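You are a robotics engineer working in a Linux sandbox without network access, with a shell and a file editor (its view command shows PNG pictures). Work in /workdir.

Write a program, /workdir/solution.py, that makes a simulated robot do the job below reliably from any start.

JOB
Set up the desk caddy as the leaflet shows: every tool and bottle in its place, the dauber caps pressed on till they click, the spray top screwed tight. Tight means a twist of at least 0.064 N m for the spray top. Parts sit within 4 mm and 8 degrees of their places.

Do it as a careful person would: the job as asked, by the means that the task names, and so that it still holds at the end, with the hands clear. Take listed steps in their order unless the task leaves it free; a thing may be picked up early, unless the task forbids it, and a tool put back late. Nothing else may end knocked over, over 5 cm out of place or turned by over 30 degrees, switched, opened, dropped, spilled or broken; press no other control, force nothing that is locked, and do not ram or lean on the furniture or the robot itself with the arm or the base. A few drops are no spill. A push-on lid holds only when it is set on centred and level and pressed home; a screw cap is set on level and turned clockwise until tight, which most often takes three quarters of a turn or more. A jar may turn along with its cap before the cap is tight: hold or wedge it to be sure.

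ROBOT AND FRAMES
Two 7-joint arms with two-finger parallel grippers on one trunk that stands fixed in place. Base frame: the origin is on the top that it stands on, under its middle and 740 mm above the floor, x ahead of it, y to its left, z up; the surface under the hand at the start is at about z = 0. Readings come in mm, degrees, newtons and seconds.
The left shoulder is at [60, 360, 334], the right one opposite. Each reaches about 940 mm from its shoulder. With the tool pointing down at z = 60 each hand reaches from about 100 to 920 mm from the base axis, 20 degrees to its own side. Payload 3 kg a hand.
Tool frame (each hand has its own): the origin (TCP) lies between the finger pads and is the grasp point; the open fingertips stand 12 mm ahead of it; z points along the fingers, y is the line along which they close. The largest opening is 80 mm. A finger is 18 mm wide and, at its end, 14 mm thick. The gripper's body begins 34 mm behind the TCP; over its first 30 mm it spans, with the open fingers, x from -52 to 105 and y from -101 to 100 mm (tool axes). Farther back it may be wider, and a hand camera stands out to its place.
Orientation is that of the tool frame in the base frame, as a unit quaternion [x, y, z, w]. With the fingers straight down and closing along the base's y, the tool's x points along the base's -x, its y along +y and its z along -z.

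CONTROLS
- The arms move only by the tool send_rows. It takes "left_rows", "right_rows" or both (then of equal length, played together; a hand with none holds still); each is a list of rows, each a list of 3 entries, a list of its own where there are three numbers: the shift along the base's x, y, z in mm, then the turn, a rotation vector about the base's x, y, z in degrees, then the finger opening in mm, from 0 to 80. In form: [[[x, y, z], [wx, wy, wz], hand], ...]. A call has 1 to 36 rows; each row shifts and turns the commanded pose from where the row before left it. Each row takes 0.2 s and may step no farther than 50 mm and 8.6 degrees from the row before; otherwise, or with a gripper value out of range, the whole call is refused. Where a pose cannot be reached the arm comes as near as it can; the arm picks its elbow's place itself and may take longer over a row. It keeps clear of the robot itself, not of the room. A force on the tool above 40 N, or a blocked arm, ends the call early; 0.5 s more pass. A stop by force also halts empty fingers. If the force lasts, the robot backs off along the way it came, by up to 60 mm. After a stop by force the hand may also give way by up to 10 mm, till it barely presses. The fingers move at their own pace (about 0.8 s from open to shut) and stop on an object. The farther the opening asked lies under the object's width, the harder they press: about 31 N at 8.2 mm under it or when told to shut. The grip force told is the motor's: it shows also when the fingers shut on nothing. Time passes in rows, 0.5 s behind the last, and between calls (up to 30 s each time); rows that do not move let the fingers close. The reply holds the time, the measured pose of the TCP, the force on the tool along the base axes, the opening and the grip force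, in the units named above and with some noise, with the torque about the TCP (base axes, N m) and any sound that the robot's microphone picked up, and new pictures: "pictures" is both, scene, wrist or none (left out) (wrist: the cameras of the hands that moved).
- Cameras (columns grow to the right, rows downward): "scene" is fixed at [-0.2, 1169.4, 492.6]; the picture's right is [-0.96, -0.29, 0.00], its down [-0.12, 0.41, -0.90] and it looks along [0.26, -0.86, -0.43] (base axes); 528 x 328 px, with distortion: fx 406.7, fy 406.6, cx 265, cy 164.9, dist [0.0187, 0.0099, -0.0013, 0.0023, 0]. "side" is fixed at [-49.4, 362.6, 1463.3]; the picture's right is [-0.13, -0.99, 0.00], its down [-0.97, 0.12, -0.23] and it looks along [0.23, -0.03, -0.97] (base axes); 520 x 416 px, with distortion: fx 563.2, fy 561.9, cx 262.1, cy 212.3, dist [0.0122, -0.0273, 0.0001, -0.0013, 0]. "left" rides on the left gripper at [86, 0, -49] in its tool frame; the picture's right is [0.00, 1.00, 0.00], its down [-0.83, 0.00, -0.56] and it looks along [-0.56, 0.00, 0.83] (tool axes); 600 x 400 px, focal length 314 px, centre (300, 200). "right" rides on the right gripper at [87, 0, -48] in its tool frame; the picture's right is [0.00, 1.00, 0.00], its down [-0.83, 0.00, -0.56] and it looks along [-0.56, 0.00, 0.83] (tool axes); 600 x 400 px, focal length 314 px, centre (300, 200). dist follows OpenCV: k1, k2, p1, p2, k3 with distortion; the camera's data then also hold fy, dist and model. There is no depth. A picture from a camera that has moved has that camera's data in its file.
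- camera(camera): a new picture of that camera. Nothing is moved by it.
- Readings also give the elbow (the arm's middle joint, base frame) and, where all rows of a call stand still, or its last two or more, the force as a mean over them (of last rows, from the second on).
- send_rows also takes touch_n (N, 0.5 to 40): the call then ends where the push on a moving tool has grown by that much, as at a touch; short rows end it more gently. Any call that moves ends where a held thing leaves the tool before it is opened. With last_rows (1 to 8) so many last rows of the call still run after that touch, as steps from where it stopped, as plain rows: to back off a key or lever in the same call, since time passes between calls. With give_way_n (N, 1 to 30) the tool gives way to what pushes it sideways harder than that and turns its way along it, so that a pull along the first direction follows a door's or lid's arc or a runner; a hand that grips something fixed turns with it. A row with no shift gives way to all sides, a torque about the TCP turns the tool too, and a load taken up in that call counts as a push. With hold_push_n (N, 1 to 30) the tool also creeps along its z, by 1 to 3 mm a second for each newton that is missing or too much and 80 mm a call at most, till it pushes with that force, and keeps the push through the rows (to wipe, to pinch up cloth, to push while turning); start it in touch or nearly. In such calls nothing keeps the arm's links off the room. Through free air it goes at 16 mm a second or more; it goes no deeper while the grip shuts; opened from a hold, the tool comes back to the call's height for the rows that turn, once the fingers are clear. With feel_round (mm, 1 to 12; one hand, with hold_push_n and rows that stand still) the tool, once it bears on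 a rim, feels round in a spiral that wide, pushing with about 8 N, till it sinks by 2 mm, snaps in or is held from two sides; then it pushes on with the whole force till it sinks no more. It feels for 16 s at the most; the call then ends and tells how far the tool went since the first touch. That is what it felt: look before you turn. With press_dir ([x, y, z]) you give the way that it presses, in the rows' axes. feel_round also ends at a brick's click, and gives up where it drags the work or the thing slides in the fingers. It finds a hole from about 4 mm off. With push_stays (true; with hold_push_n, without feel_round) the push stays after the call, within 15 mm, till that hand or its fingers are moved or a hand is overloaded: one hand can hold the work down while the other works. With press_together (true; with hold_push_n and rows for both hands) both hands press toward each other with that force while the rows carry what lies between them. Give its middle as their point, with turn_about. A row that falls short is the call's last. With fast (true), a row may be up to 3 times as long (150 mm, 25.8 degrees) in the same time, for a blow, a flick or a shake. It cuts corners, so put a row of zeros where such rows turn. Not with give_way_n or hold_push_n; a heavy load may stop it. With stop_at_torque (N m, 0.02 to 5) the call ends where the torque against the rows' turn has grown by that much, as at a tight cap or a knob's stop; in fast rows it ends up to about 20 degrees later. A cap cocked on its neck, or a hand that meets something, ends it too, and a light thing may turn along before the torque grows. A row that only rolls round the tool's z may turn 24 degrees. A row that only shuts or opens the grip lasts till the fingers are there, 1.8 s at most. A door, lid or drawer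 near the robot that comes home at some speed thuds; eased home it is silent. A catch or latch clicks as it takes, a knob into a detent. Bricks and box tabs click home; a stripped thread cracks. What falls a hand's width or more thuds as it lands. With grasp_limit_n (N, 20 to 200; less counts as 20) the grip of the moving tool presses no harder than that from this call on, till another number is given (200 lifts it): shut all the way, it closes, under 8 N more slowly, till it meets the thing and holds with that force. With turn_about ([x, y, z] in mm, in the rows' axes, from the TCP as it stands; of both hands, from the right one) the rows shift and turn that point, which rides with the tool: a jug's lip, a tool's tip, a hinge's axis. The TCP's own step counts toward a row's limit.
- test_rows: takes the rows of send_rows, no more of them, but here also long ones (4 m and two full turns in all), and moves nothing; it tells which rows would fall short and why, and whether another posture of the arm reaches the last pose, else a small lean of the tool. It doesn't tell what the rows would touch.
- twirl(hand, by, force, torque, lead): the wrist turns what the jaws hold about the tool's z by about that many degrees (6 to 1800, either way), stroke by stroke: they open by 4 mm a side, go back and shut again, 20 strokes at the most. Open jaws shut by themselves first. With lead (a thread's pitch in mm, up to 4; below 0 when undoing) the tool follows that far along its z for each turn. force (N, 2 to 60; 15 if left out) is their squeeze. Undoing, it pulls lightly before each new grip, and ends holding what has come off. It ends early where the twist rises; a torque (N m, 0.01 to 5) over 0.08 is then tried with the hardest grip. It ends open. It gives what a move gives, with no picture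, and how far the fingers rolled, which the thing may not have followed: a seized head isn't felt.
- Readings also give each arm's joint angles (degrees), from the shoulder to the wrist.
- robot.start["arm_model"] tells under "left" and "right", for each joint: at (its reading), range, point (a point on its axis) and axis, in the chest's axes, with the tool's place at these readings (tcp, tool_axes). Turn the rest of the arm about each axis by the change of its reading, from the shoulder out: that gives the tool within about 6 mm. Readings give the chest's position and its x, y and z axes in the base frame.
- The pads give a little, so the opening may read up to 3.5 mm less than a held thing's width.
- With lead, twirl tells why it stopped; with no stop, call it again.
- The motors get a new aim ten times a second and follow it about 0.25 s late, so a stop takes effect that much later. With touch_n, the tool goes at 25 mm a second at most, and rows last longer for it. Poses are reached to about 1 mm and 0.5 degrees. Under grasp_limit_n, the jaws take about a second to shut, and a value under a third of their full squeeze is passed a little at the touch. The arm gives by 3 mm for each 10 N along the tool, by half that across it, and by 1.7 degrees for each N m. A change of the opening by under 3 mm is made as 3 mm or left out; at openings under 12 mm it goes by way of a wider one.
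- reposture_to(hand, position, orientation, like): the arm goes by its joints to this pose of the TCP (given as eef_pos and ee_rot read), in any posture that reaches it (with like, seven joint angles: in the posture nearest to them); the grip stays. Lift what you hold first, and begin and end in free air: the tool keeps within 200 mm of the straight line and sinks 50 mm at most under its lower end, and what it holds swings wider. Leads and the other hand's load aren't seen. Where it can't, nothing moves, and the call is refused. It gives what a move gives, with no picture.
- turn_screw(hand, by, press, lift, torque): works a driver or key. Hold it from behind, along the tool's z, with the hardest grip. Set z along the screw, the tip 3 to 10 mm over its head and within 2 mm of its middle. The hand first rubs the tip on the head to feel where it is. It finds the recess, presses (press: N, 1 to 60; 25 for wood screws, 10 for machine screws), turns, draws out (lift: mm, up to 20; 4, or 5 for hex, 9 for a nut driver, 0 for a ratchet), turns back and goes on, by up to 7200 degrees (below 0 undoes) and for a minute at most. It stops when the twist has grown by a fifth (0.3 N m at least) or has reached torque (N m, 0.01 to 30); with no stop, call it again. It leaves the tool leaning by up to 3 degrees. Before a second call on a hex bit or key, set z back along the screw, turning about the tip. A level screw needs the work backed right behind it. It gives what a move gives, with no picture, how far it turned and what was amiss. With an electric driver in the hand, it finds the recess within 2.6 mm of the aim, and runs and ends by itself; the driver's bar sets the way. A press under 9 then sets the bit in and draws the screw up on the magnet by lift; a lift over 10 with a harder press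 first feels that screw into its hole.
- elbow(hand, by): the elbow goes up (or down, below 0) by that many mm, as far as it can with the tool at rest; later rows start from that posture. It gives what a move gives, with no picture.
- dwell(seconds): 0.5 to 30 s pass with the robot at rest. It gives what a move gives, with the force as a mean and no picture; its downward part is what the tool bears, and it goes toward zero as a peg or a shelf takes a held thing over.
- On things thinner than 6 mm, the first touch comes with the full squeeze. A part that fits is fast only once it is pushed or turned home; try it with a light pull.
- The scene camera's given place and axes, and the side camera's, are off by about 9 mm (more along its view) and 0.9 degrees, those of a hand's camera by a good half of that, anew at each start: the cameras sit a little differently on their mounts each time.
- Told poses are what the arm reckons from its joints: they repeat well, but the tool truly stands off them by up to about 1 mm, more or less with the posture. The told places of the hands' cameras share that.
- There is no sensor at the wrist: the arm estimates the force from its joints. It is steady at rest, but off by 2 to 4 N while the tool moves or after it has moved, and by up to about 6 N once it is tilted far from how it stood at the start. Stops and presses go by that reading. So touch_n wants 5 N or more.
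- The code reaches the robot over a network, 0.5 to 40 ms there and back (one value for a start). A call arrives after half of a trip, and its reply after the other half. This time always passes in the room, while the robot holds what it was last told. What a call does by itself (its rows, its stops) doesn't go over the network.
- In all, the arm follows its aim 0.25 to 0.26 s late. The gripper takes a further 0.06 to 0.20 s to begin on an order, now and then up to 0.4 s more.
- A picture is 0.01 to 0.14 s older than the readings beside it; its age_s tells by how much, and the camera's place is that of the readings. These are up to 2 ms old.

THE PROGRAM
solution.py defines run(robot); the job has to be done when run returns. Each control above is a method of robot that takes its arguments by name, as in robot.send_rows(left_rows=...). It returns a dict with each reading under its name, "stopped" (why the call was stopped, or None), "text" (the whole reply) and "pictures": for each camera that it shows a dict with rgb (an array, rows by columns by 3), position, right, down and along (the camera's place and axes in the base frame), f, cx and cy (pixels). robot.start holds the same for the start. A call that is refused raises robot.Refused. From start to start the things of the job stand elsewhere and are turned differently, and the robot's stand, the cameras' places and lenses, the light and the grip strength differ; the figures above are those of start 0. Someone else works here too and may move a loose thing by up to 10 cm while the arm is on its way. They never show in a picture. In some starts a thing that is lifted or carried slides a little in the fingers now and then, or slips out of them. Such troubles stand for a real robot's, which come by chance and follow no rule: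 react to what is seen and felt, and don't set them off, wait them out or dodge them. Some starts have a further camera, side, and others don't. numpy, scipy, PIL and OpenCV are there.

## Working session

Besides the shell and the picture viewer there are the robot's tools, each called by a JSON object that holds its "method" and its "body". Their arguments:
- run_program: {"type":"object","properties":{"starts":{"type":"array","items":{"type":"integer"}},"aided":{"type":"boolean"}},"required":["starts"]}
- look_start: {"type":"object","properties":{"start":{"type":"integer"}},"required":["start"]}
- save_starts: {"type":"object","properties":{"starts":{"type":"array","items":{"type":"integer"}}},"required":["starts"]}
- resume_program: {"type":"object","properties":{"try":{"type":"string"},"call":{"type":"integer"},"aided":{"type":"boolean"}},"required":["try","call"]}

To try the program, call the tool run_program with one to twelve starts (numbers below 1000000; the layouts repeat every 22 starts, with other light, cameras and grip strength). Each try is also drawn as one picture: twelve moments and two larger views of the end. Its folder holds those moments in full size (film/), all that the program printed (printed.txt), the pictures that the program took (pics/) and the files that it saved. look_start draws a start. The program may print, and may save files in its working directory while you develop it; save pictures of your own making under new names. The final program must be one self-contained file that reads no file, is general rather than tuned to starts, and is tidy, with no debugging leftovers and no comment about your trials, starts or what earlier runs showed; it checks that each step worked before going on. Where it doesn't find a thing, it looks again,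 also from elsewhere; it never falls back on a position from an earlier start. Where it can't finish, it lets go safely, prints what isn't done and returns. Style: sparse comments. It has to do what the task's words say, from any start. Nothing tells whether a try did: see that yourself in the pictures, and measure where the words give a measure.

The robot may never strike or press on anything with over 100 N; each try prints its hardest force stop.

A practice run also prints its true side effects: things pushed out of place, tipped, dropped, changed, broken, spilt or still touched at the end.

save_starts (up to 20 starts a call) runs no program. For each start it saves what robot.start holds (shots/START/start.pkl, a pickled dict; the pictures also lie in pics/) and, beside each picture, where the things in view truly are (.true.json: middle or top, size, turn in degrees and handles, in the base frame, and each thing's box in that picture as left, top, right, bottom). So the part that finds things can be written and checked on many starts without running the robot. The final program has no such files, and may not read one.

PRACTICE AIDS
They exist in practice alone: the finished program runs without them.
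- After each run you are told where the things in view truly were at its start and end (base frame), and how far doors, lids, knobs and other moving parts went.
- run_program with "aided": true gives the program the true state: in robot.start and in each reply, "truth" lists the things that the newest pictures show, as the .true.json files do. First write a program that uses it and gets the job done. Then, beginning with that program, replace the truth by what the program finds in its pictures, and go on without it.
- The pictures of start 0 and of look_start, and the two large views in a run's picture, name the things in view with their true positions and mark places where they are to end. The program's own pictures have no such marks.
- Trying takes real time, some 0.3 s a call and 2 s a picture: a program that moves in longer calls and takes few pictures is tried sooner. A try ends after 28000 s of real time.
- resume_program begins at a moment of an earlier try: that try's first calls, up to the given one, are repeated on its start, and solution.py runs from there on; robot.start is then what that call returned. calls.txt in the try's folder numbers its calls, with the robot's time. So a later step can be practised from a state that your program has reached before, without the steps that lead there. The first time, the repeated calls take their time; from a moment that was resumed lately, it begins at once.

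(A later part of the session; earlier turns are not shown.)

```bash
cd /workdir && cat src/30_vision.py src/40_world.py
```

```text
# ---------------------------------------------------------------- vision

TABLE_RGB = np.array([111.0, 136.0, 120.0])
LEVELS = 40
BLIND = LEVELS ** 3
DICE = np.random.default_rng(1)
PAD_EDGES = np.array([[(9, 49.3, -3), (9, 49.3, 7)], [(7, 48.6, -5), (-6, 48.6, -5)]])


def tints(rgb):
    level = np.log((rgb + 8) / (TABLE_RGB + 8))
    return np.stack([level[..., 0] - level[..., 1], level[..., 2] - level[..., 1], level.mean(-1)], -1)


def colour_table(leeway):
    """For each quantised colour, how much more it looks like each of COLOURS than like the table or anything."""
    steps = 400 * ((np.arange(LEVELS) + 0.5) / LEVELS) ** 2
    seen = tints(np.stack(np.meshgrid(steps, steps, steps, indexing="ij"), -1).reshape(-1, 3))
    like = []
    for model in COLOURS.values():
        spread = np.zeros((3, 3))
        spread[np.tril_indices(3)] = model[3:]
        spread = np.linalg.cholesky(spread @ spread.T + np.diag(leeway) ** 2 * bool(like))
        off = np.linalg.solve(spread, (seen - model[:3]).T)
        like.append((1 + (off ** 2).sum(0) / 8) ** -5.5 / np.linalg.det(spread))
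    like = np.array(like).T
    odds = like / (like + like[:, :1] * (np.arange(len(COLOURS)) > 0) + 12)
    odds[:, 0] = like[:, 0] / (like[:, 0] + 12)
    odds = np.c_[odds, 1 - odds[:, 0]]
    return np.vstack([odds, 0 * odds[:1]]).astype(np.float32)


LIKENESS, LENIENT = colour_table((0, 0, 0)), colour_table((0.03, 0.03, 0.25))


class Camera:
    def __init__(self):
        self.error, self.doubt, self.tables = Pose(), (4, 4, 10, 0.5, 0.5, 0.5), []

    def balance(self, rgb):
        """Evens out cast and exposure by the desk's green. The first pictures settle the cast."""
        pixels = cv2.resize(rgb, None, fx=0.2, fy=0.2, interpolation=cv2.INTER_AREA).reshape(-1, 3).astype(float)
        settled = len(self.tables) >= 6
        tint, table = tints(pixels), np.median(self.tables, 0) if settled else TABLE_RGB
        for within in (0.045,) if settled else (0.14, 0.07, 0.05):
            green = (norm(tint[:, :2] - tints(table)[:2]) < within) & (abs(tint[:, 2]) < 0.9)
            if green.mean() > 0.04:
                seen = np.percentile(pixels[green], 60, axis=0)
                table = table * seen.sum() / table.sum() if settled else seen
        if not settled:
            self.tables.append(table)
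        return rgb * (TABLE_RGB / table).astype(np.float32)


class View:
    def __init__(self, picture, camera, screens=()):
        rgb, self.camera = np.ascontiguousarray(picture["rgb"]), camera
        self.f, self.middle = picture["f"], np.array([picture["cx"], picture["cy"]]) - 0.5
        if "dist" in picture:
            K = np.array([[self.f, 0, self.middle[0]], [0, picture["fy"], self.middle[1]], [0, 0, 1]])
            rgb = cv2.undistort(rgb, K, np.asarray(picture["dist"], float))
        axes = np.array([picture["right"], picture["down"], picture["along"]], float).T
        self.told = Pose(picture["position"], Rotation.from_matrix(axes).as_matrix())
        self.rgb = rgb
        level = np.sqrt(cv2.GaussianBlur(camera.balance(rgb), (0, 0), 0.7) / 400)
        self.code = (np.minimum(level * LEVELS, LEVELS - 1).astype(int) @ [LEVELS ** 2, LEVELS, 1]).astype(np.uint16)
        self.code[[0, -1]] = self.code[:, [0, -1]] = BLIND
        self.code = self.without(*screens).code

    def without(self, *screens, edge=9):
        """The same view, blind wherever one of these clouds of points shows."""
        view = copy.copy(self)
        view.code = self.code.copy()
        for points in screens:
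            uv, depth = self.project(points)
            if (depth > 5).any():
                hull = cv2.convexHull(uv[depth > 5].astype(np.int32))
                cv2.fillConvexPoly(view.code, hull, BLIND)
                cv2.polylines(view.code, [hull], True, BLIND, edge)
        return view

    @property
    def pose(self):
        return self.told @ self.camera.error

    def flatten(self, local):
        depth = local[..., 2]
        return local[..., :2] * (self.f / np.maximum(depth, 1e-3))[..., None] + self.middle, depth

    def project(self, points):
        return self.flatten(self.pose.inv()(points))

    def sample(self, image, uv):
        rows, columns = image.shape
        return image[np.clip(uv[..., 1] + 0.5, 0, rows - 1).astype(int),
                     np.clip(uv[..., 0] + 0.5, 0, columns - 1).astype(int)]

    def codes(self, uv):
        return self.sample(self.code, uv)


def match(shape, p, R, views, count=160):
    """How well poses fit the pictures: the right colours within the outline, and not around it."""
    P, N, C = (v[:count] for v in shape.skin)
    H, n1, n2, tint = (v[:count] for v in shape.halo)
    total, weight = np.zeros(len(p)), np.zeros(len(p))
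    for view in views:
        camera = view.pose
        uv, depth = view.project(p + R @ shape.centre)
        slack = shape.reach * view.f / np.maximum(depth, 1)
        k = np.flatnonzero((depth > 10) & (abs(uv - view.middle) < view.middle + slack[:, None]).all(1))
        axes = (R[k].transpose(0, 2, 1) @ camera.R).astype(np.float32)
        origin = ((p[k] - camera.p) @ camera.R).astype(np.float32)[:, None]
        eye = np.einsum("nji,nj->ni", R[k], camera.p - p[k])
        far = norm(eye - shape.centre)[:, None]

        def share(points, heed, *colours):
            code = view.codes(view.flatten(points.astype(np.float32) @ axes + origin)[0])
            shown, like = heed * (code != BLIND), np.max([LIKENESS[code, c] for c in colours], 0)
            return (like * shown).sum(1) / (shown.sum(1) + 1e-6), shown.sum(1) / (heed.sum(1) + 1e-6)

        inside, shown = share(P, np.maximum(eye @ N.T - (N * P).sum(1), 0) / far, C)
        limb = (eye @ n1.T - (n1 * H).sum(1) + 3) * (eye @ n2.T - (n2 * H).sum(1) + 3) < 0.06 * far ** 2
        around, _ = share(H, limb, tint, shape.colour)
        heed = shown ** 2 * (300 / np.maximum(far[:, 0], 150))
        total[k] += heed * (inside - 0.7 * around)
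        weight[k] += heed
    return total / (weight + 0.1)


def shake(pose, frame, x):
    """Copies of a pose, each shifted and turned by a row of x in the axes of frame."""
    turns = frame.R @ rotmat(x[:, 3:]) @ frame.R.T
    return frame.p + x[:, :3] @ frame.R.T + turns @ (pose.p - frame.p), turns @ pose.R


def polish(shape, pose, views, sigma, frame=None, rounds=5, count=120):
    frame = frame or Pose(pose(shape.centre))
    best, sigma = np.zeros(6), np.asarray(sigma, float)
    for level in 0.62 ** np.arange(rounds):
        x = best + level * sigma * DICE.normal(size=(count, 6)) * (np.arange(count) > 0)[:, None]
        score = match(shape, *shake(pose, frame, x), views)
        score -= 0.004 * ((x / np.maximum(sigma, 1e-6)) ** 2).sum(1)
        best = x[np.argsort(-score)[:3 if level > 0.3 else 8]].mean(0)
    p, R = shake(pose, frame, best[None])
    return Pose(p[0], R[0]), match(shape, p, R, views, 400)[0]


def search(shape, views, low, high, rests, allowed, keep=3):
    """The best allowed places for a shape within a rectangle, as (score, pose); rests are poses over the origin."""
    step = shape.grain
    grid = np.mgrid[low[0]:high[0]:step, low[1]:high[1]:step, 0:1].reshape(3, -1).T
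    grid = grid[allowed(grid)]
    P, _, C = shape.skin
    found = []
    for rest in rests:
        anchor = P[norm(P - shape.centre).argmin()] if not shape.holds(shape.centre) else shape.centre
        alike = LIKENESS[:, np.flatnonzero(np.bincount(C) > 20)].max(1)
        codes = np.array([view.codes(view.project(grid + rest(anchor) * UP)[0]) for view in views])
        evidence = alike[codes].sum(0) / ((codes != BLIND).sum(0) + 0.3)
        cells = np.argsort(-evidence)[:1500]
        cells = grid[cells[evidence[cells] > 0.3]]
        span = norm((rest(shape.corners) - rest(anchor))[:, :2]).max()
        turning = shape.order > 0 or 1 < rest.tilt() < 179
        yaws = np.arange(0, 360, np.clip(np.degrees(2 * step / span), 5, 30)) if turning else np.zeros(1)
        R = np.tile(rz(yaws), (len(cells), 1, 1))
        p = np.repeat(cells, len(yaws), 0) + R @ (rest.p - rest(anchor) * (1, 1, 0))
        R = R @ rest.R
        for count, left in ((30, 4000), (80, 400), (160, 300)):
            if len(p) > left or count == 160:
                score = np.concatenate([match(shape, p[i:i + 8000], R[i:i + 8000], views, count)
                                        for i in range(0, max(len(p), 1), 8000)])
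                k = np.argsort(-score)[:left]
                p, R = p[k], R[k]
        sigma = (step, step, 0, 0, 0, np.degrees(1.5 * step / span) * turning)
        for _ in range(keep):
            if len(p):
                pose, score = polish(shape, Pose(p[0], R[0]), views, sigma, rounds=4, count=60)
                found.append((score, pose))
                other = norm(p + R @ shape.centre - pose(shape.centre)) > 0.6 * np.sort(shape.size)[1] + 5
                other |= turning & ((R * pose.R).sum((1, 2)) < 1.5)
                other[0] = False
                p, R = p[other], R[other]
    return sorted(found, key=lambda f: -f[0])


def outline(shape, pose, view, hidden=None):
    """The edges of a shape that a view shows: points, their outward image normals, and the colours on both sides."""
    P, T, n1, n2, c1, c2, bulging = shape.edges
    ray = unit(pose.inv()(view.pose.p) - P)
    f1, f2 = (n1 * ray).sum(1), (n2 * ray).sum(1)
    limb = bulging & (f1 * f2 < 0)
    crease = (np.minimum(f1, f2) > 0.15) & ((c1 != c2) | ((n1 * n2).sum(1) < 0.6))
    k = np.flatnonzero((limb | crease) & (abs((T * ray).sum(1)) < 0.97))
    path = P[k, None] + ray[k, None] * np.geomspace(1.5, 2 * shape.reach, 14)[:, None]
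    k = k[~shape.holds(path, -0.25).any(1)]
    if hidden:
        k = k[~hidden(pose(P[k]), view.pose.p)]
    P, T, ray, n1, n2, limb = P[k], T[k], ray[k], n1[k], n2[k], limb[k]
    across = unit(np.cross(T, ray))
    away = np.where(limb[:, None], n1 + n2, (n2 - n1) * np.where(bulging[k], 1, -1)[:, None])
    flat = norm(away) < 1e-3
    away[flat] = UP
    across *= np.where((across * away).sum(1) < 0, -1, 1)[:, None]
    first = ~limb | (f1[k] > 0)
    inner = np.where(first, c1[k], c2[k])
    outer = np.where(limb, np.where(first, c2[k], c1[k]), c2[k])
    outer[limb & (outer != COLOUR["shade"])] = -1
    uv = view.project(pose(P))[0]
    along = unit(view.project(pose(P + 0.1 * T))[0] - uv)
    normal = along[:, ::-1] * (-1, 1)
    normal *= np.sign(((view.project(pose(P + 0.1 * across))[0] - uv) * normal).sum(1))[:, None]
    shown = (view.codes(uv + 4 * normal) != BLIND) & (view.codes(uv - 4 * normal) != BLIND)
    return pose(P)[shown], normal[shown], inner[shown], outer[shown]


def find_edges(view, uv, normal, inner, outer, reach):
    """Offset along each normal to the likeliest edge within reach pixels, and its clarity."""
    s = np.arange(-np.ceil(reach) - 3, np.ceil(reach) + 3.1, 0.5)
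    line = uv[:, None] + s[:, None] * normal[:, None]
    profile = 0
    for side in (-1.2, 0, 1.2):
        at = (line + side * normal[:, None, ::-1] * (-1, 1)).astype(np.float32)
        profile = profile + cv2.remap(view.rgb, at[..., 0], at[..., 1], cv2.INTER_LINEAR).astype(np.float32) / 3
    profile = ndimage.gaussian_filter1d(profile, 1.2, axis=1)
    slope = profile[:, 7:-5] - profile[:, 5:-7]
    slope = norm(slope - 0.6 * slope.mean(2, keepdims=True)) / np.sqrt(profile[:, 6:-6].mean(2) + 30)
    code = view.codes(line)
    own = LENIENT[code, inner[:, None]]
    beyond = np.where((outer >= 0)[:, None], LENIENT[code, outer[:, None]], 1 - own)
    clarity = slope / (slope + 0.6) * (0.3 + 0.7 * own[:, 1:-11]) * (0.3 + 0.7 * beyond[:, 11:-1])
    s = s[6:-6]
    peak = np.zeros_like(slope, bool)
    peak[:, 1:-1] = (slope[:, 1:-1] >= slope[:, :-2]) & (slope[:, 1:-1] > slope[:, 2:]) & (slope[:, 1:-1] > 0.2)
    k = np.clip((peak * clarity * np.exp(-0.7 * (s / reach) ** 2)).argmax(1), 1, len(s) - 2)
    i = np.arange(len(k))
    before, top, after = slope[i, k - 1], slope[i, k], slope[i, k + 1]
    return s[k] + 0.25 * (before - after) / np.minimum(before - 2 * top + after, -1e-6), (peak * clarity)[i, k]


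def image_pull(view, uv, depth, normal):
    """How many pixels points move along their image normals for each mm along the camera's axes."""
    return np.c_[normal * view.f, -(normal * (uv - view.middle)).sum(1)] / depth[:, None]


def place_by_fingers(views):
    """Finds a camera's place on the hand from where the open fingers' dark pads meet their light shells."""
    grey = np.median([view.rgb.mean(2) for view in views], 0).astype(np.float32)
    view, s = views[0], np.arange(-30, 30.1, 0.25)
    for _ in range(3):
        A, b = [], []
        for ends, side in product(PAD_EDGES, (-1, 1)):
            uv, depth = view.project(view.tool(np.linspace(*ends * (1, side, 1), 15)))
            normal = unit(uv[-1] - uv[0])[::-1] * (-1, 1)
            normal *= np.sign(normal[0]) * side
            at = (uv[:, None] + s[:, None] * normal).astype(np.float32)
            profile = cv2.remap(grey, at[..., 0], at[..., 1], cv2.INTER_LINEAR).mean(0)
            slope = ndimage.gaussian_filter1d(profile, 4, order=1)
            weight = np.maximum(slope - 0.7 * slope.max(), 0)
            A.append(image_pull(view, uv, depth, np.tile(normal, (len(uv), 1))).mean(0))
            b.append(weight @ s / (weight.sum() + 1e-9))
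        view.camera.error = view.camera.error @ Pose(-np.linalg.lstsq(A, b, rcond=None)[0])
    view.camera.doubt = (0.02, 0.02, 0.02, 0.5, 0.5, 0.5)


def fit(shape, pose, views, sigma, frame=None, hidden=None, slack=2.5, cameras=()):
    """Pose that lays the shape's edges on those in the pictures, and the share of them that it finds there.

    sigma: how far it may be off, along and about the axes of frame; slack: the first error allowed for, in mm.
    The mounting errors of the given cameras are fitted along with it."""
    frame = frame or Pose(pose(shape.centre))
    local, errors = frame.inv() @ pose, [camera.error for camera in cameras]
    prior = 1 / np.maximum(np.concatenate([sigma, *(camera.doubt for camera in cameras)]), 1e-4) ** 2
    x, support = np.zeros(len(prior)), 0.0
    for level in np.geomspace(slack, 0.4, 3 + int(slack > 1.6) + int(slack > 5)):
        A, b, w, reaches = [], [], [], []
        for view in views:
            P, normal, inner, outer = outline(shape, pose, view, hidden)
            if len(P) < 6:
                continue
            uv, depth = view.project(P)
            reach = max(2.0, level * view.f / np.median(depth) + 1)
            offset, clarity = find_edges(view, uv, normal, inner, outer, reach)
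            g = image_pull(view, uv, depth, normal)
            pull = g @ view.pose.R.T @ frame.R
            rows = [pull, np.radians(np.cross((P - frame.p) @ frame.R - x[:3], pull))]
            for camera in cameras:
                rows += [v * (camera is view.camera) for v in (-g, -np.radians(np.cross(view.pose.inv()(P), g)))]
            A.append(np.hstack(rows))
            b.append(offset)
            w.append(clarity)
            reaches.append(np.full(len(P), reach))
        if not A:
            break
        A, b, w, reaches = (np.concatenate(v) for v in (A, b, w, reaches))
        step = np.zeros(len(x))
        for share in (0.8, 0.5, 0.35, 0.3, 0.3):
            heed = 0.6 * w / (1 + ((b - A @ step) / (share * reaches)) ** 2) ** 2
            step = np.linalg.solve(A.T @ (heed[:, None] * A) + np.diag(prior), A.T @ (heed * b) - prior * x)
        x += step
        pose = frame.nudged(x) @ local
        for k, camera in enumerate(cameras):
            camera.error = errors[k].nudged(x[6 + 6 * k:])
        support = np.mean((abs(b - A @ step) < 1.2) & (w > 0.08))
    return pose, support
# ---------------------------------------------------------------- world

CELL, COARSE = 2.0, 5
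GRID_LOW, GRID_SIZE = np.array([-400.0, -1100.0]), np.array([650, 1100])
DESK = np.array([-40.0, -850.0]), np.array([720.0, 900.0])


def cells(points):
    return tuple(np.moveaxis(np.clip((points[..., :2] - GRID_LOW) / CELL, 0, GRID_SIZE - 1).astype(int), -1, 0))


def widen(heights, mm):
    n = int(round(mm / CELL))
    square = int(round(0.41 * n))
    heights = cv2.dilate(heights, np.ones((2 * square + 1,) * 2, np.uint8))
    return cv2.dilate(heights, cv2.getStructuringElement(cv2.MORPH_CROSS, (3, 3)), iterations=n - square)


def stamp(heights, points):
    np.maximum.at(heights, cells(points), points[:, 2].astype(np.float32))


class Relief:
    """The height of whatever stands on the desk. What is clear of it stays clear when it is lifted."""

    def __init__(self, heights):
        self.widened = {0: heights}

    def height(self, points, margin=0):
        if margin not in self.widened:
            self.widened[margin] = widen(self.widened[0], margin)
        return self.widened[margin][cells(points)]

    def hides(self, points, eye):
        path = points[:, None] + unit(eye - points)[:, None] * np.arange(3, 200, 2.5)[:, None]
        nearer = norm(path - points[:, None]) < norm(eye - points)[:, None]
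        return (nearer & (path[..., 2] < self.height(path) - 1.5)).any(1)


def by_handle(pose, views):
    """The cup's pose, turned to where its handle shows."""
    views = [view.without(pose(SHAPES["cup"].parts[0].corners.reshape(-1, 3)), edge=1) for view in views]
    yaws = np.arange(0, 360, 3.0)
    score = match(HANDLE, np.tile(pose.p, (len(yaws), 1)), pose.R @ rz(yaws), views)
    best = score.argmax() if score.max() > max(score[0], 0.05) + 0.1 else 0
    return pose @ flat_pose(0, 0, 0, yaws[best])


class Thing:
    def __init__(self, name):
        self.name, self.kind = name, "cap" if name in CAPS else name
        self.shape = SHAPES[self.kind]
        self.pose = self.host = self.last_place = None
        self.fast = self.doubted = False
        self.balks = 0

    @property
    def centre(self):
        return self.pose(self.shape.centre)

    @property
    def seated(self):
        return self.host is not None and self.name in SEATS and self.host.name == SEATS[self.name].host


class World:
    def __init__(self, shoulders):
        self.things = {name: Thing(name) for name in ("caddy", "leaflet", *STANDS, *SEATS)}
        self.wall = 630.0
        self.robot = np.zeros(GRID_SIZE, np.float32)
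        stamp(self.robot, SHAPES["mast"].points)
        for shoulder in shoulders:
            stamp(self.robot, SHAPES["pedestal"].points + shoulder * (1, 1, 0))
        self.clutter = np.full(GRID_SIZE, 280, np.float32)
        self.bulk = np.zeros(GRID_SIZE, bool)

    def __getitem__(self, name):
        return self.things[name]

    def riders(self, host):
        direct = [thing for thing in self.things.values() if thing.host is host]
        return direct + [rider for thing in direct for rider in self.riders(thing)]

    def move(self, thing, pose):
        """Gives a thing a new pose; whatever stands in it goes along."""
        for rider in self.riders(thing):
            rider.pose = pose @ thing.pose.inv() @ rider.pose
        thing.pose = pose

    def place(self, thing, pose):
        """Notes a thing that has turned up somewhere new."""
        if thing.name in SEATS or thing.pose is None:
            self.lose(thing, pose.p)
        else:
            self.move(thing, pose)
        thing.pose, thing.doubted, thing.fast = pose, False, False
        self.explain_clutter(thing)

    def lose(self, thing, near):
        for lost in (*self.riders(thing), thing):
            lost.pose, lost.host, lost.last_place, lost.doubted = None, None, near, False

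    def seat(self, thing):
        """Where a thing belongs, once its host is in place too."""
        host = self[SEATS[thing.name].host]
        return (self.seat(host) if host.name in SEATS and not host.seated else host.pose) @ SEATS[thing.name].place

    def relief(self, *without, clutter=True, as_seated=()):
        heights = self.robot.copy()
        if clutter:
            heights = np.maximum(heights, self.clutter)
            heights[int((self.wall - GRID_LOW[0]) / CELL):] = 2000
        for thing in self.things.values():
            if thing in as_seated:
                stamp(heights, self.seat(thing)(thing.shape.points))
            elif thing.pose is not None and thing not in without:
                stamp(heights, thing.pose(thing.shape.points))
        return Relief(heights)

    def map_clutter(self, views):
        """Outlines, from the bare desk that shows around it, all that is neither desk nor a known thing."""
        step, levels = CELL * COARSE, np.arange(0, 290, 20.0)
        size = GRID_SIZE // COARSE
        floor = np.dstack([*np.meshgrid(*(GRID_LOW[k] + step * (np.arange(size[k]) + 0.5) for k in (0, 1)), indexing="ij"),
                           np.zeros(size)])
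        voxels = floor[:, :, None] + levels[:, None] * UP
        free = np.zeros(voxels.shape[:3], bool)
        for view in views:
            bare = cv2.erode((LIKENESS[view.code, 0] > 0.5).astype(np.uint8), np.ones((3, 3), np.uint8))
            uv, depth = view.project(voxels)
            free |= (view.sample(bare, uv) > 0) & (depth > 0)
        known = self.relief(clutter=False).height(floor, 16) > 0
        strange = cv2.morphologyEx((~free[..., 0] & ~known).astype(np.uint8), cv2.MORPH_OPEN, np.ones((2, 2), np.uint8),
                                   anchor=(0, 0))
        strange[floor[..., 0] < DESK[0][0]] = 0
        heights = strange * np.minimum(np.cumprod(~free, 2).sum(2) * 20 + 10, 280)
        bulk = cv2.morphologyEx(strange, cv2.MORPH_OPEN, np.ones((9, 9), np.uint8))
        self.clutter, bulk = (np.kron(v, np.ones((COARSE, COARSE))).astype(np.float32) for v in (heights, bulk))
        self.clutter, self.bulk = widen(self.clutter, 6), widen(bulk, 8) > 0

    def explain_clutter(self, thing):
        """Takes a thing that has been found out of the clutter."""
        footprint = np.zeros(GRID_SIZE, np.float32)
        footprint[cells(thing.pose(thing.shape.points))] = 1
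        self.clutter[(widen(footprint, 40) > 0) & ~self.bulk] = 0

    def likeness(self, thing, pose, views, relief):
        """How far the thing's colours show where it would be seen, and how much of it would be seen."""
        P, N, C = thing.shape.skin
        total = weight = 0.0
        for view in views:
            eye = view.pose.p
            ray = unit(pose.inv()(eye) - P)
            uv, depth = view.project(pose(P))
            code = view.codes(uv)
            k = np.flatnonzero(((ray * N).sum(1) > 0.2) & (code != BLIND) & (depth > 10))
            path = P[k, None] + ray[k, None] * np.geomspace(2, 2 * thing.shape.reach, 10)[:, None]
            k = k[~thing.shape.holds(path).any(1) & ~relief.hides(pose(P[k]), eye)]
            total, weight = total + LENIENT[code[k], C[k]].sum(), weight + len(k)
        return total / max(weight, 1), weight / len(P)

    def settle(self, thing, pose, views, relief, slack=3.0):
        """Fits a thing that rests on a level floor; gives its pose and how sure it is."""
        turning = thing.shape.order > 0 or pose.tilt() > 20
        if thing.kind == "cup" and pose.tilt() < 20:
            pose = by_handle(fit(thing.shape, pose, views, (slack, slack, 0, 0, 0, 0), slack=slack)[0], views)
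        sigma = (slack, slack, 0.3, 0.1, 0.1, 60 * slack / thing.shape.reach * turning)
        fitted, support = fit(thing.shape, pose, views, sigma, hidden=relief.hides, slack=slack)
        R = rz(twist(fitted.R @ pose.R.T)) @ pose.R
        level = Pose(fitted(thing.shape.centre) - R @ thing.shape.centre, R).at_height(pose.p[2])
        return level, support * self.likeness(thing, fitted, views, relief)[0]

    def find(self, thing, views, area=DESK, rests=None, shape=None):
        """The likeliest place of a thing that nothing else is known to take up, and how sure it is."""
        shape = shape or thing.shape
        relief = self.relief(thing, *self.riders(thing), clutter=False)
        rests = rests or [shape.resting(shape.rests[0])]
        floor = max(rest(shape.corners)[:, 2].min() for rest in rests)

        def allowed(points):
            borne = (relief.height(points) < floor + 4) & (relief.height(points, 20) > floor - 4)
            return borne & ~(self.bulk[cells(points)] & (shape.reach < 150))

        best = None, 0.0
        for score, pose in search(shape, views, *area, rests, allowed)[:4]:
            skin = pose(shape.skin[0])
            if np.mean(skin[:, 2] < relief.height(skin) - 3) < 0.15 and score > 0.15:
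                model = copy.copy(thing)
                model.shape = shape
                pose, sure = self.settle(model, pose, views, relief, max(4.0, shape.reach / 12))
                if np.sqrt(sure * score) > best[1]:
                    best = pose, np.sqrt(sure * score)
        return best
```

```bash
cd /workdir && cat src/50_arm.py src/70_pilot.py
```

```text
# ---------------------------------------------------------------- arms

# Boxes in the tool's frame; a finger's y counts outward from its pad.
FINGER = np.array([((-9, 0, -4), (9, 14.5, 12)), ((-10, 0, -12), (10, 18, -4)), ((-10, 0, -20), (10, 22, -12)),
                   ((-11, 2, -34), (11, 27, -20))], float)
PALM = np.array([((-21, -102, -50), (21, 102, -34)), ((-26, -102, -75), (26, 102, -50)),
                 ((-32, -102, -105), (32, 102, -75)), ((-52, -18, -86), (-20, 18, -42)),
                 ((82, -16, -54), (99, 16, -46)), ((72, -16, -64), (106, 16, -54)), ((72, -16, -88), (111, 16, -64)),
                 ((20, -8, -100), (75, 8, -60))], float)
FINGER_OUTLINE = np.array([(side * x, y, z) for side in (-1, 1) for x, y, z in (
    (9, 0, 12), (9, 14, 12), (9, 0, -6), (11, 20, -6), (12, 4, -30), (15, 60, -34))], float)
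EYE = Pose((86, 0, -49), ry(-34.2))

Station = namedtuple("Station", "cost tool posture strain")
Grip = namedtuple("Grip", "pose width opening cost")


class Setback(Exception):
    """A step that didn't go as planned."""


class Impasse(Setback):
    """A step that won't go better if it is tried again."""


class Dropped(Setback):
    def __init__(self, arm):
        super().__init__(f"it slipped out of the {arm.name} hand")
        self.arm = arm


def finger_boxes(opening):
    one = FINGER + (0, opening / 2, 0)
    return np.vstack([one, np.sort(one * (1, -1, 1), axis=1)])


def within(boxes, points, margin):
    points = points[..., None, :]
    return ((points > boxes[:, 0] - margin) & (points < boxes[:, 1] + margin)).all(-1).any(-1)


def box_cloud(boxes, step):
    clouds = []
    for low, high in boxes:
        axes = [np.linspace(a, b, int(np.ceil((b - a) / step)) + 1) for a, b in zip(low, high)]
        grid = np.stack(np.meshgrid(*axes), -1).reshape(-1, 3)
        clouds.append(grid[((grid == low) | (grid == high)).any(1)])
    cloud = np.vstack(clouds)
    return cloud[~within(boxes, cloud, -0.5)].astype(np.float32)


@cache
def finger_cloud(opening):
    return box_cloud(finger_boxes(opening), 9)


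PALM_CLOUD = box_cloud(PALM, 14)


def grip_at(shape, pose, width, cost):
    """A grip whose opening also lets the fingers rise past a round thing's head."""
    body = shape.parts[0]
    head = 0 if shape.order else 2 * body.half[body.z > pose.p[2]].max(initial=0)
    return Grip(pose, width, min(80, 2 * round(max(width + 10, head + 5, 16) / 2)), cost)


def backed(tool, by):
    return tool.shifted(-by * tool.R[:, 2])


class Arm:
    def __init__(self, name, robot, readings):
        self.name, self.robot, self.readings = name, robot, readings
        self.chain = Chain(robot.start["arm_model"][name], np.array(robot.start["chest position"]))
        self.camera, self.opening = Camera(), 80.0
        self.held = self.hold = self.taken = None
        self.heard = ""
        self.side = np.sign(self.chain.shoulder[1])
        self.berth, self.far_berth = (self.station_towards(bearing * self.side) for bearing in (70, 150))

    def station_towards(self, bearing):
        tool = Pose(self.chain.shoulder * (1, 1, 0) + rz(bearing) @ (420, 0, 380), tool_axes(bearing))
        return Station(0.0, tool, self.chain.postures(tool.p[None], tool.R[None])[0][0, 0], 0.0)

    def reading(self, name):
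        return np.array(self.readings[f"{self.name}_{name}"], float)

    @property
    def pose(self):
        return Pose(self.reading("eef_pos"), Rotation.from_quat(self.reading("ee_rot")).as_matrix())

    @property
    def posture(self):
        return self.reading("joint angles")

    @property
    def width(self):
        return float(self.reading("width"))

    def at(self, station):
        return norm(self.pose.p - station.tool.p) < 30

    @property
    def parked(self):
        return self.at(self.berth) or self.at(self.far_berth)

    def load(self):
        """Points over what it holds, in the tool's frame."""
        return self.hold(self.held.shape.points[::25]) if self.held else np.zeros((0, 3))

    def cloud(self, opening=None):
        """Points over the hand and its load, with the fingers as they are and at this opening."""
        widths = {round(self.width), round(self.width if opening is None else opening)}
        return np.vstack([PALM_CLOUD, *map(finger_cloud, widths), self.load()]).astype(np.float32)

    def screens(self):
        """The corners of each box that the hand is made of."""
        boxes = np.vstack([PALM, finger_boxes(self.width)])
        return [self.pose(list(product(*box.T))) for box in boxes]

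    def sees(self, point):
        x, y, z = (self.pose @ EYE).inv()(point)
        return abs(x) < 0.55 * z and abs(y) < 0.85 * z

    def call(self, control, **arguments):
        reply = getattr(self.robot, control)(**arguments)
        self.readings.update(reply)
        self.heard += str(reply.get("heard", ""))
        if self.held:
            self.held.pose = self.pose @ self.hold
        return reply

    def rows(self, start, pose, mm, degrees=8.0):
        n = steps_between(start, pose, mm, degrees)
        return [[((pose.p - start.p) / n).tolist(), (rotvec(pose.R @ start.R.T) / n).tolist(), self.opening]] * n

    def still(self, count):
        return [[[0, 0, 0], [0, 0, 0], self.opening]] * count

    def send(self, rows, pictures=None, **options):
        for first in range(0, len(rows), 36):
            wanted = {"pictures": pictures} if pictures and first + 36 >= len(rows) else {}
            reply = self.call("send_rows", **{f"{self.name}_rows": rows[first:first + 36]}, **wanted, **options)
            if reply["stopped"]:
                break
        self.mind_load(reply)
        return reply

    def mind_load(self, reply):
        if self.held and "left the tool" in (reply["stopped"] or ""):
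            raise Dropped(self)

    def can_glide(self, *path):
        rows = [row for a, b in zip([self.pose, *path], path) for row in self.rows(a, b, 900, 90)]
        return "fall short" not in self.robot.test_rows(**{f"{self.name}_rows": rows})["text"]

    def glide(self, *path, mm=40.0, opening=None, look=False):
        """Moves through free air, with a new opening after the first leg; gives the camera's view there if asked."""
        rows = []
        for a, b in zip([self.pose, *path], path):
            rows += self.rows(a, b, mm)
            self.opening = self.opening if opening is None else opening
        reply = self.send(rows + self.still(2 * look), "wrist" if look else None)
        if reply["stopped"]:
            raise Setback(reply["stopped"].split(";")[0])
        if path and norm(self.pose.p - path[-1].p) > 8:
            raise Setback(f"the {self.name} hand fell short")
        return self.view(reply) if look else None

    def look(self):
        return self.glide(look=True)

    def view(self, reply):
        fingers = [self.pose((FINGER_OUTLINE + (0, self.width / 2, 0)) * (1, side, 1)) for side in (-1, 1)]
        view = View(reply["pictures"][self.name], self.camera, fingers)
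        view.tool = self.pose
        return view

    def feel(self, *legs, force=8.0):
        """Goes to each (pose, mm a row) till it touches something; tells whether it did."""
        starts = [self.pose, *(pose for pose, _ in legs)]
        rows = [row for start, (pose, mm) in zip(starts, legs) for row in self.rows(start, pose, mm, 2)]
        return bool(self.send(rows + self.still(1), touch_n=force)["stopped"])

    def push(self, rows, force, **options):
        return self.send(rows, hold_push_n=force, press_dir=[0, 0, -1], **options)

    def set_fingers(self, opening):
        self.opening = float(np.clip(opening, 0, 80))
        self.send(self.still(1))

    def grasp(self, thing, hold, width):
        """Shuts the fingers on a thing that should be at this pose in the tool's frame."""
        self.set_fingers(0)
        if not width - 5 < self.width < width + 4:
            raise Setback(f"the {self.name} hand shut to {self.width:.0f} mm, not {width:.0f}")
        level = rz(heading(self.pose.R[:, 1]) - 90)
        self.held, self.hold, self.taken = thing, hold, (hold, Pose(R=self.pose.R.T @ level))
        self.heard, thing.host = "", None

    def grip(self):
        return grip_at(self.held.shape, self.hold.inv(), self.width + 0.5, 0.0)

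    def ease(self):
        """Takes the push off the tool."""
        force = self.reading("contact_force")[2]
        if force > 5:
            self.send([[[0, 0, 0.2 * (force - 2)], [0, 0, 0], self.opening]] * 2)

    def let_go(self, opening):
        self.held = None
        self.set_fingers(opening)

    def swing(self, tool, posture):
        try:
            reply = self.call("reposture_to", hand=self.name, position=tool.p.tolist(), like=posture.tolist(),
                              orientation=Rotation.from_matrix(tool.R).as_quat().tolist())
        except self.robot.Refused:
            return False
        self.mind_load(reply)
        if reply["stopped"]:
            raise Setback(reply["stopped"].split(";")[0])
        return True
# ---------------------------------------------------------------- getting about

class Pilot:
    def __init__(self, planner):
        self.planner = planner

    def park(self, arm, far=False):
        if not arm.parked:
            self.travel(arm, [arm.berth], alone=False)
        berth = arm.far_berth if far else arm.berth
        if (far or arm.at(arm.berth)) and abs(arm.posture - berth.posture).max() > 15:
            arm.swing(berth.tool, berth.posture)

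    def make_way(self, arm, stations, relief):
        other, q = self.planner.other(arm), np.array([station.posture for station in stations[:2]])
        near, far = (self.planner.strain(arm, q, relief, berth.posture) for berth in (other.berth, other.far_berth))
        self.park(other, far=(near > far + 0.3).any())

    def travel(self, arm, stations, hover=0.0, opening=None, alone=True):
        """Takes the hand to hover over the best of these stations that it finds a way to, and gives that station."""
        if alone and stations:
            self.make_way(arm, stations, BARE)
        if arm.at(arm.far_berth):
            arm.swing(arm.berth.tool, arm.berth.posture)
        for attempt in range(5):
            routes = self.planner.routes(arm, stations, hover, opening, attempt > 0)[:8]
            route = next((route for route in routes
                          if arm.can_glide(*route.rise, *([] if route.swings else [route.station.tool]))), None)
            if route:
                arm.glide(*route.rise, opening=opening)
                if not route.swings:
                    return route.station
                if all(arm.swing(*stop) for stop in route.swings) and arm.can_glide(*route.sink, route.station.tool):
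                    arm.glide(*route.sink, opening=opening)
                    return route.station
            failed = [route.station] if route else stations[:3]
            self.planner.barred += [(arm, station.tool) for station in failed]
            stations = [station for station in stations if not any(station is bad for bad in failed)] or stations
        raise Setback(f"the {arm.name} hand finds no way there")
```

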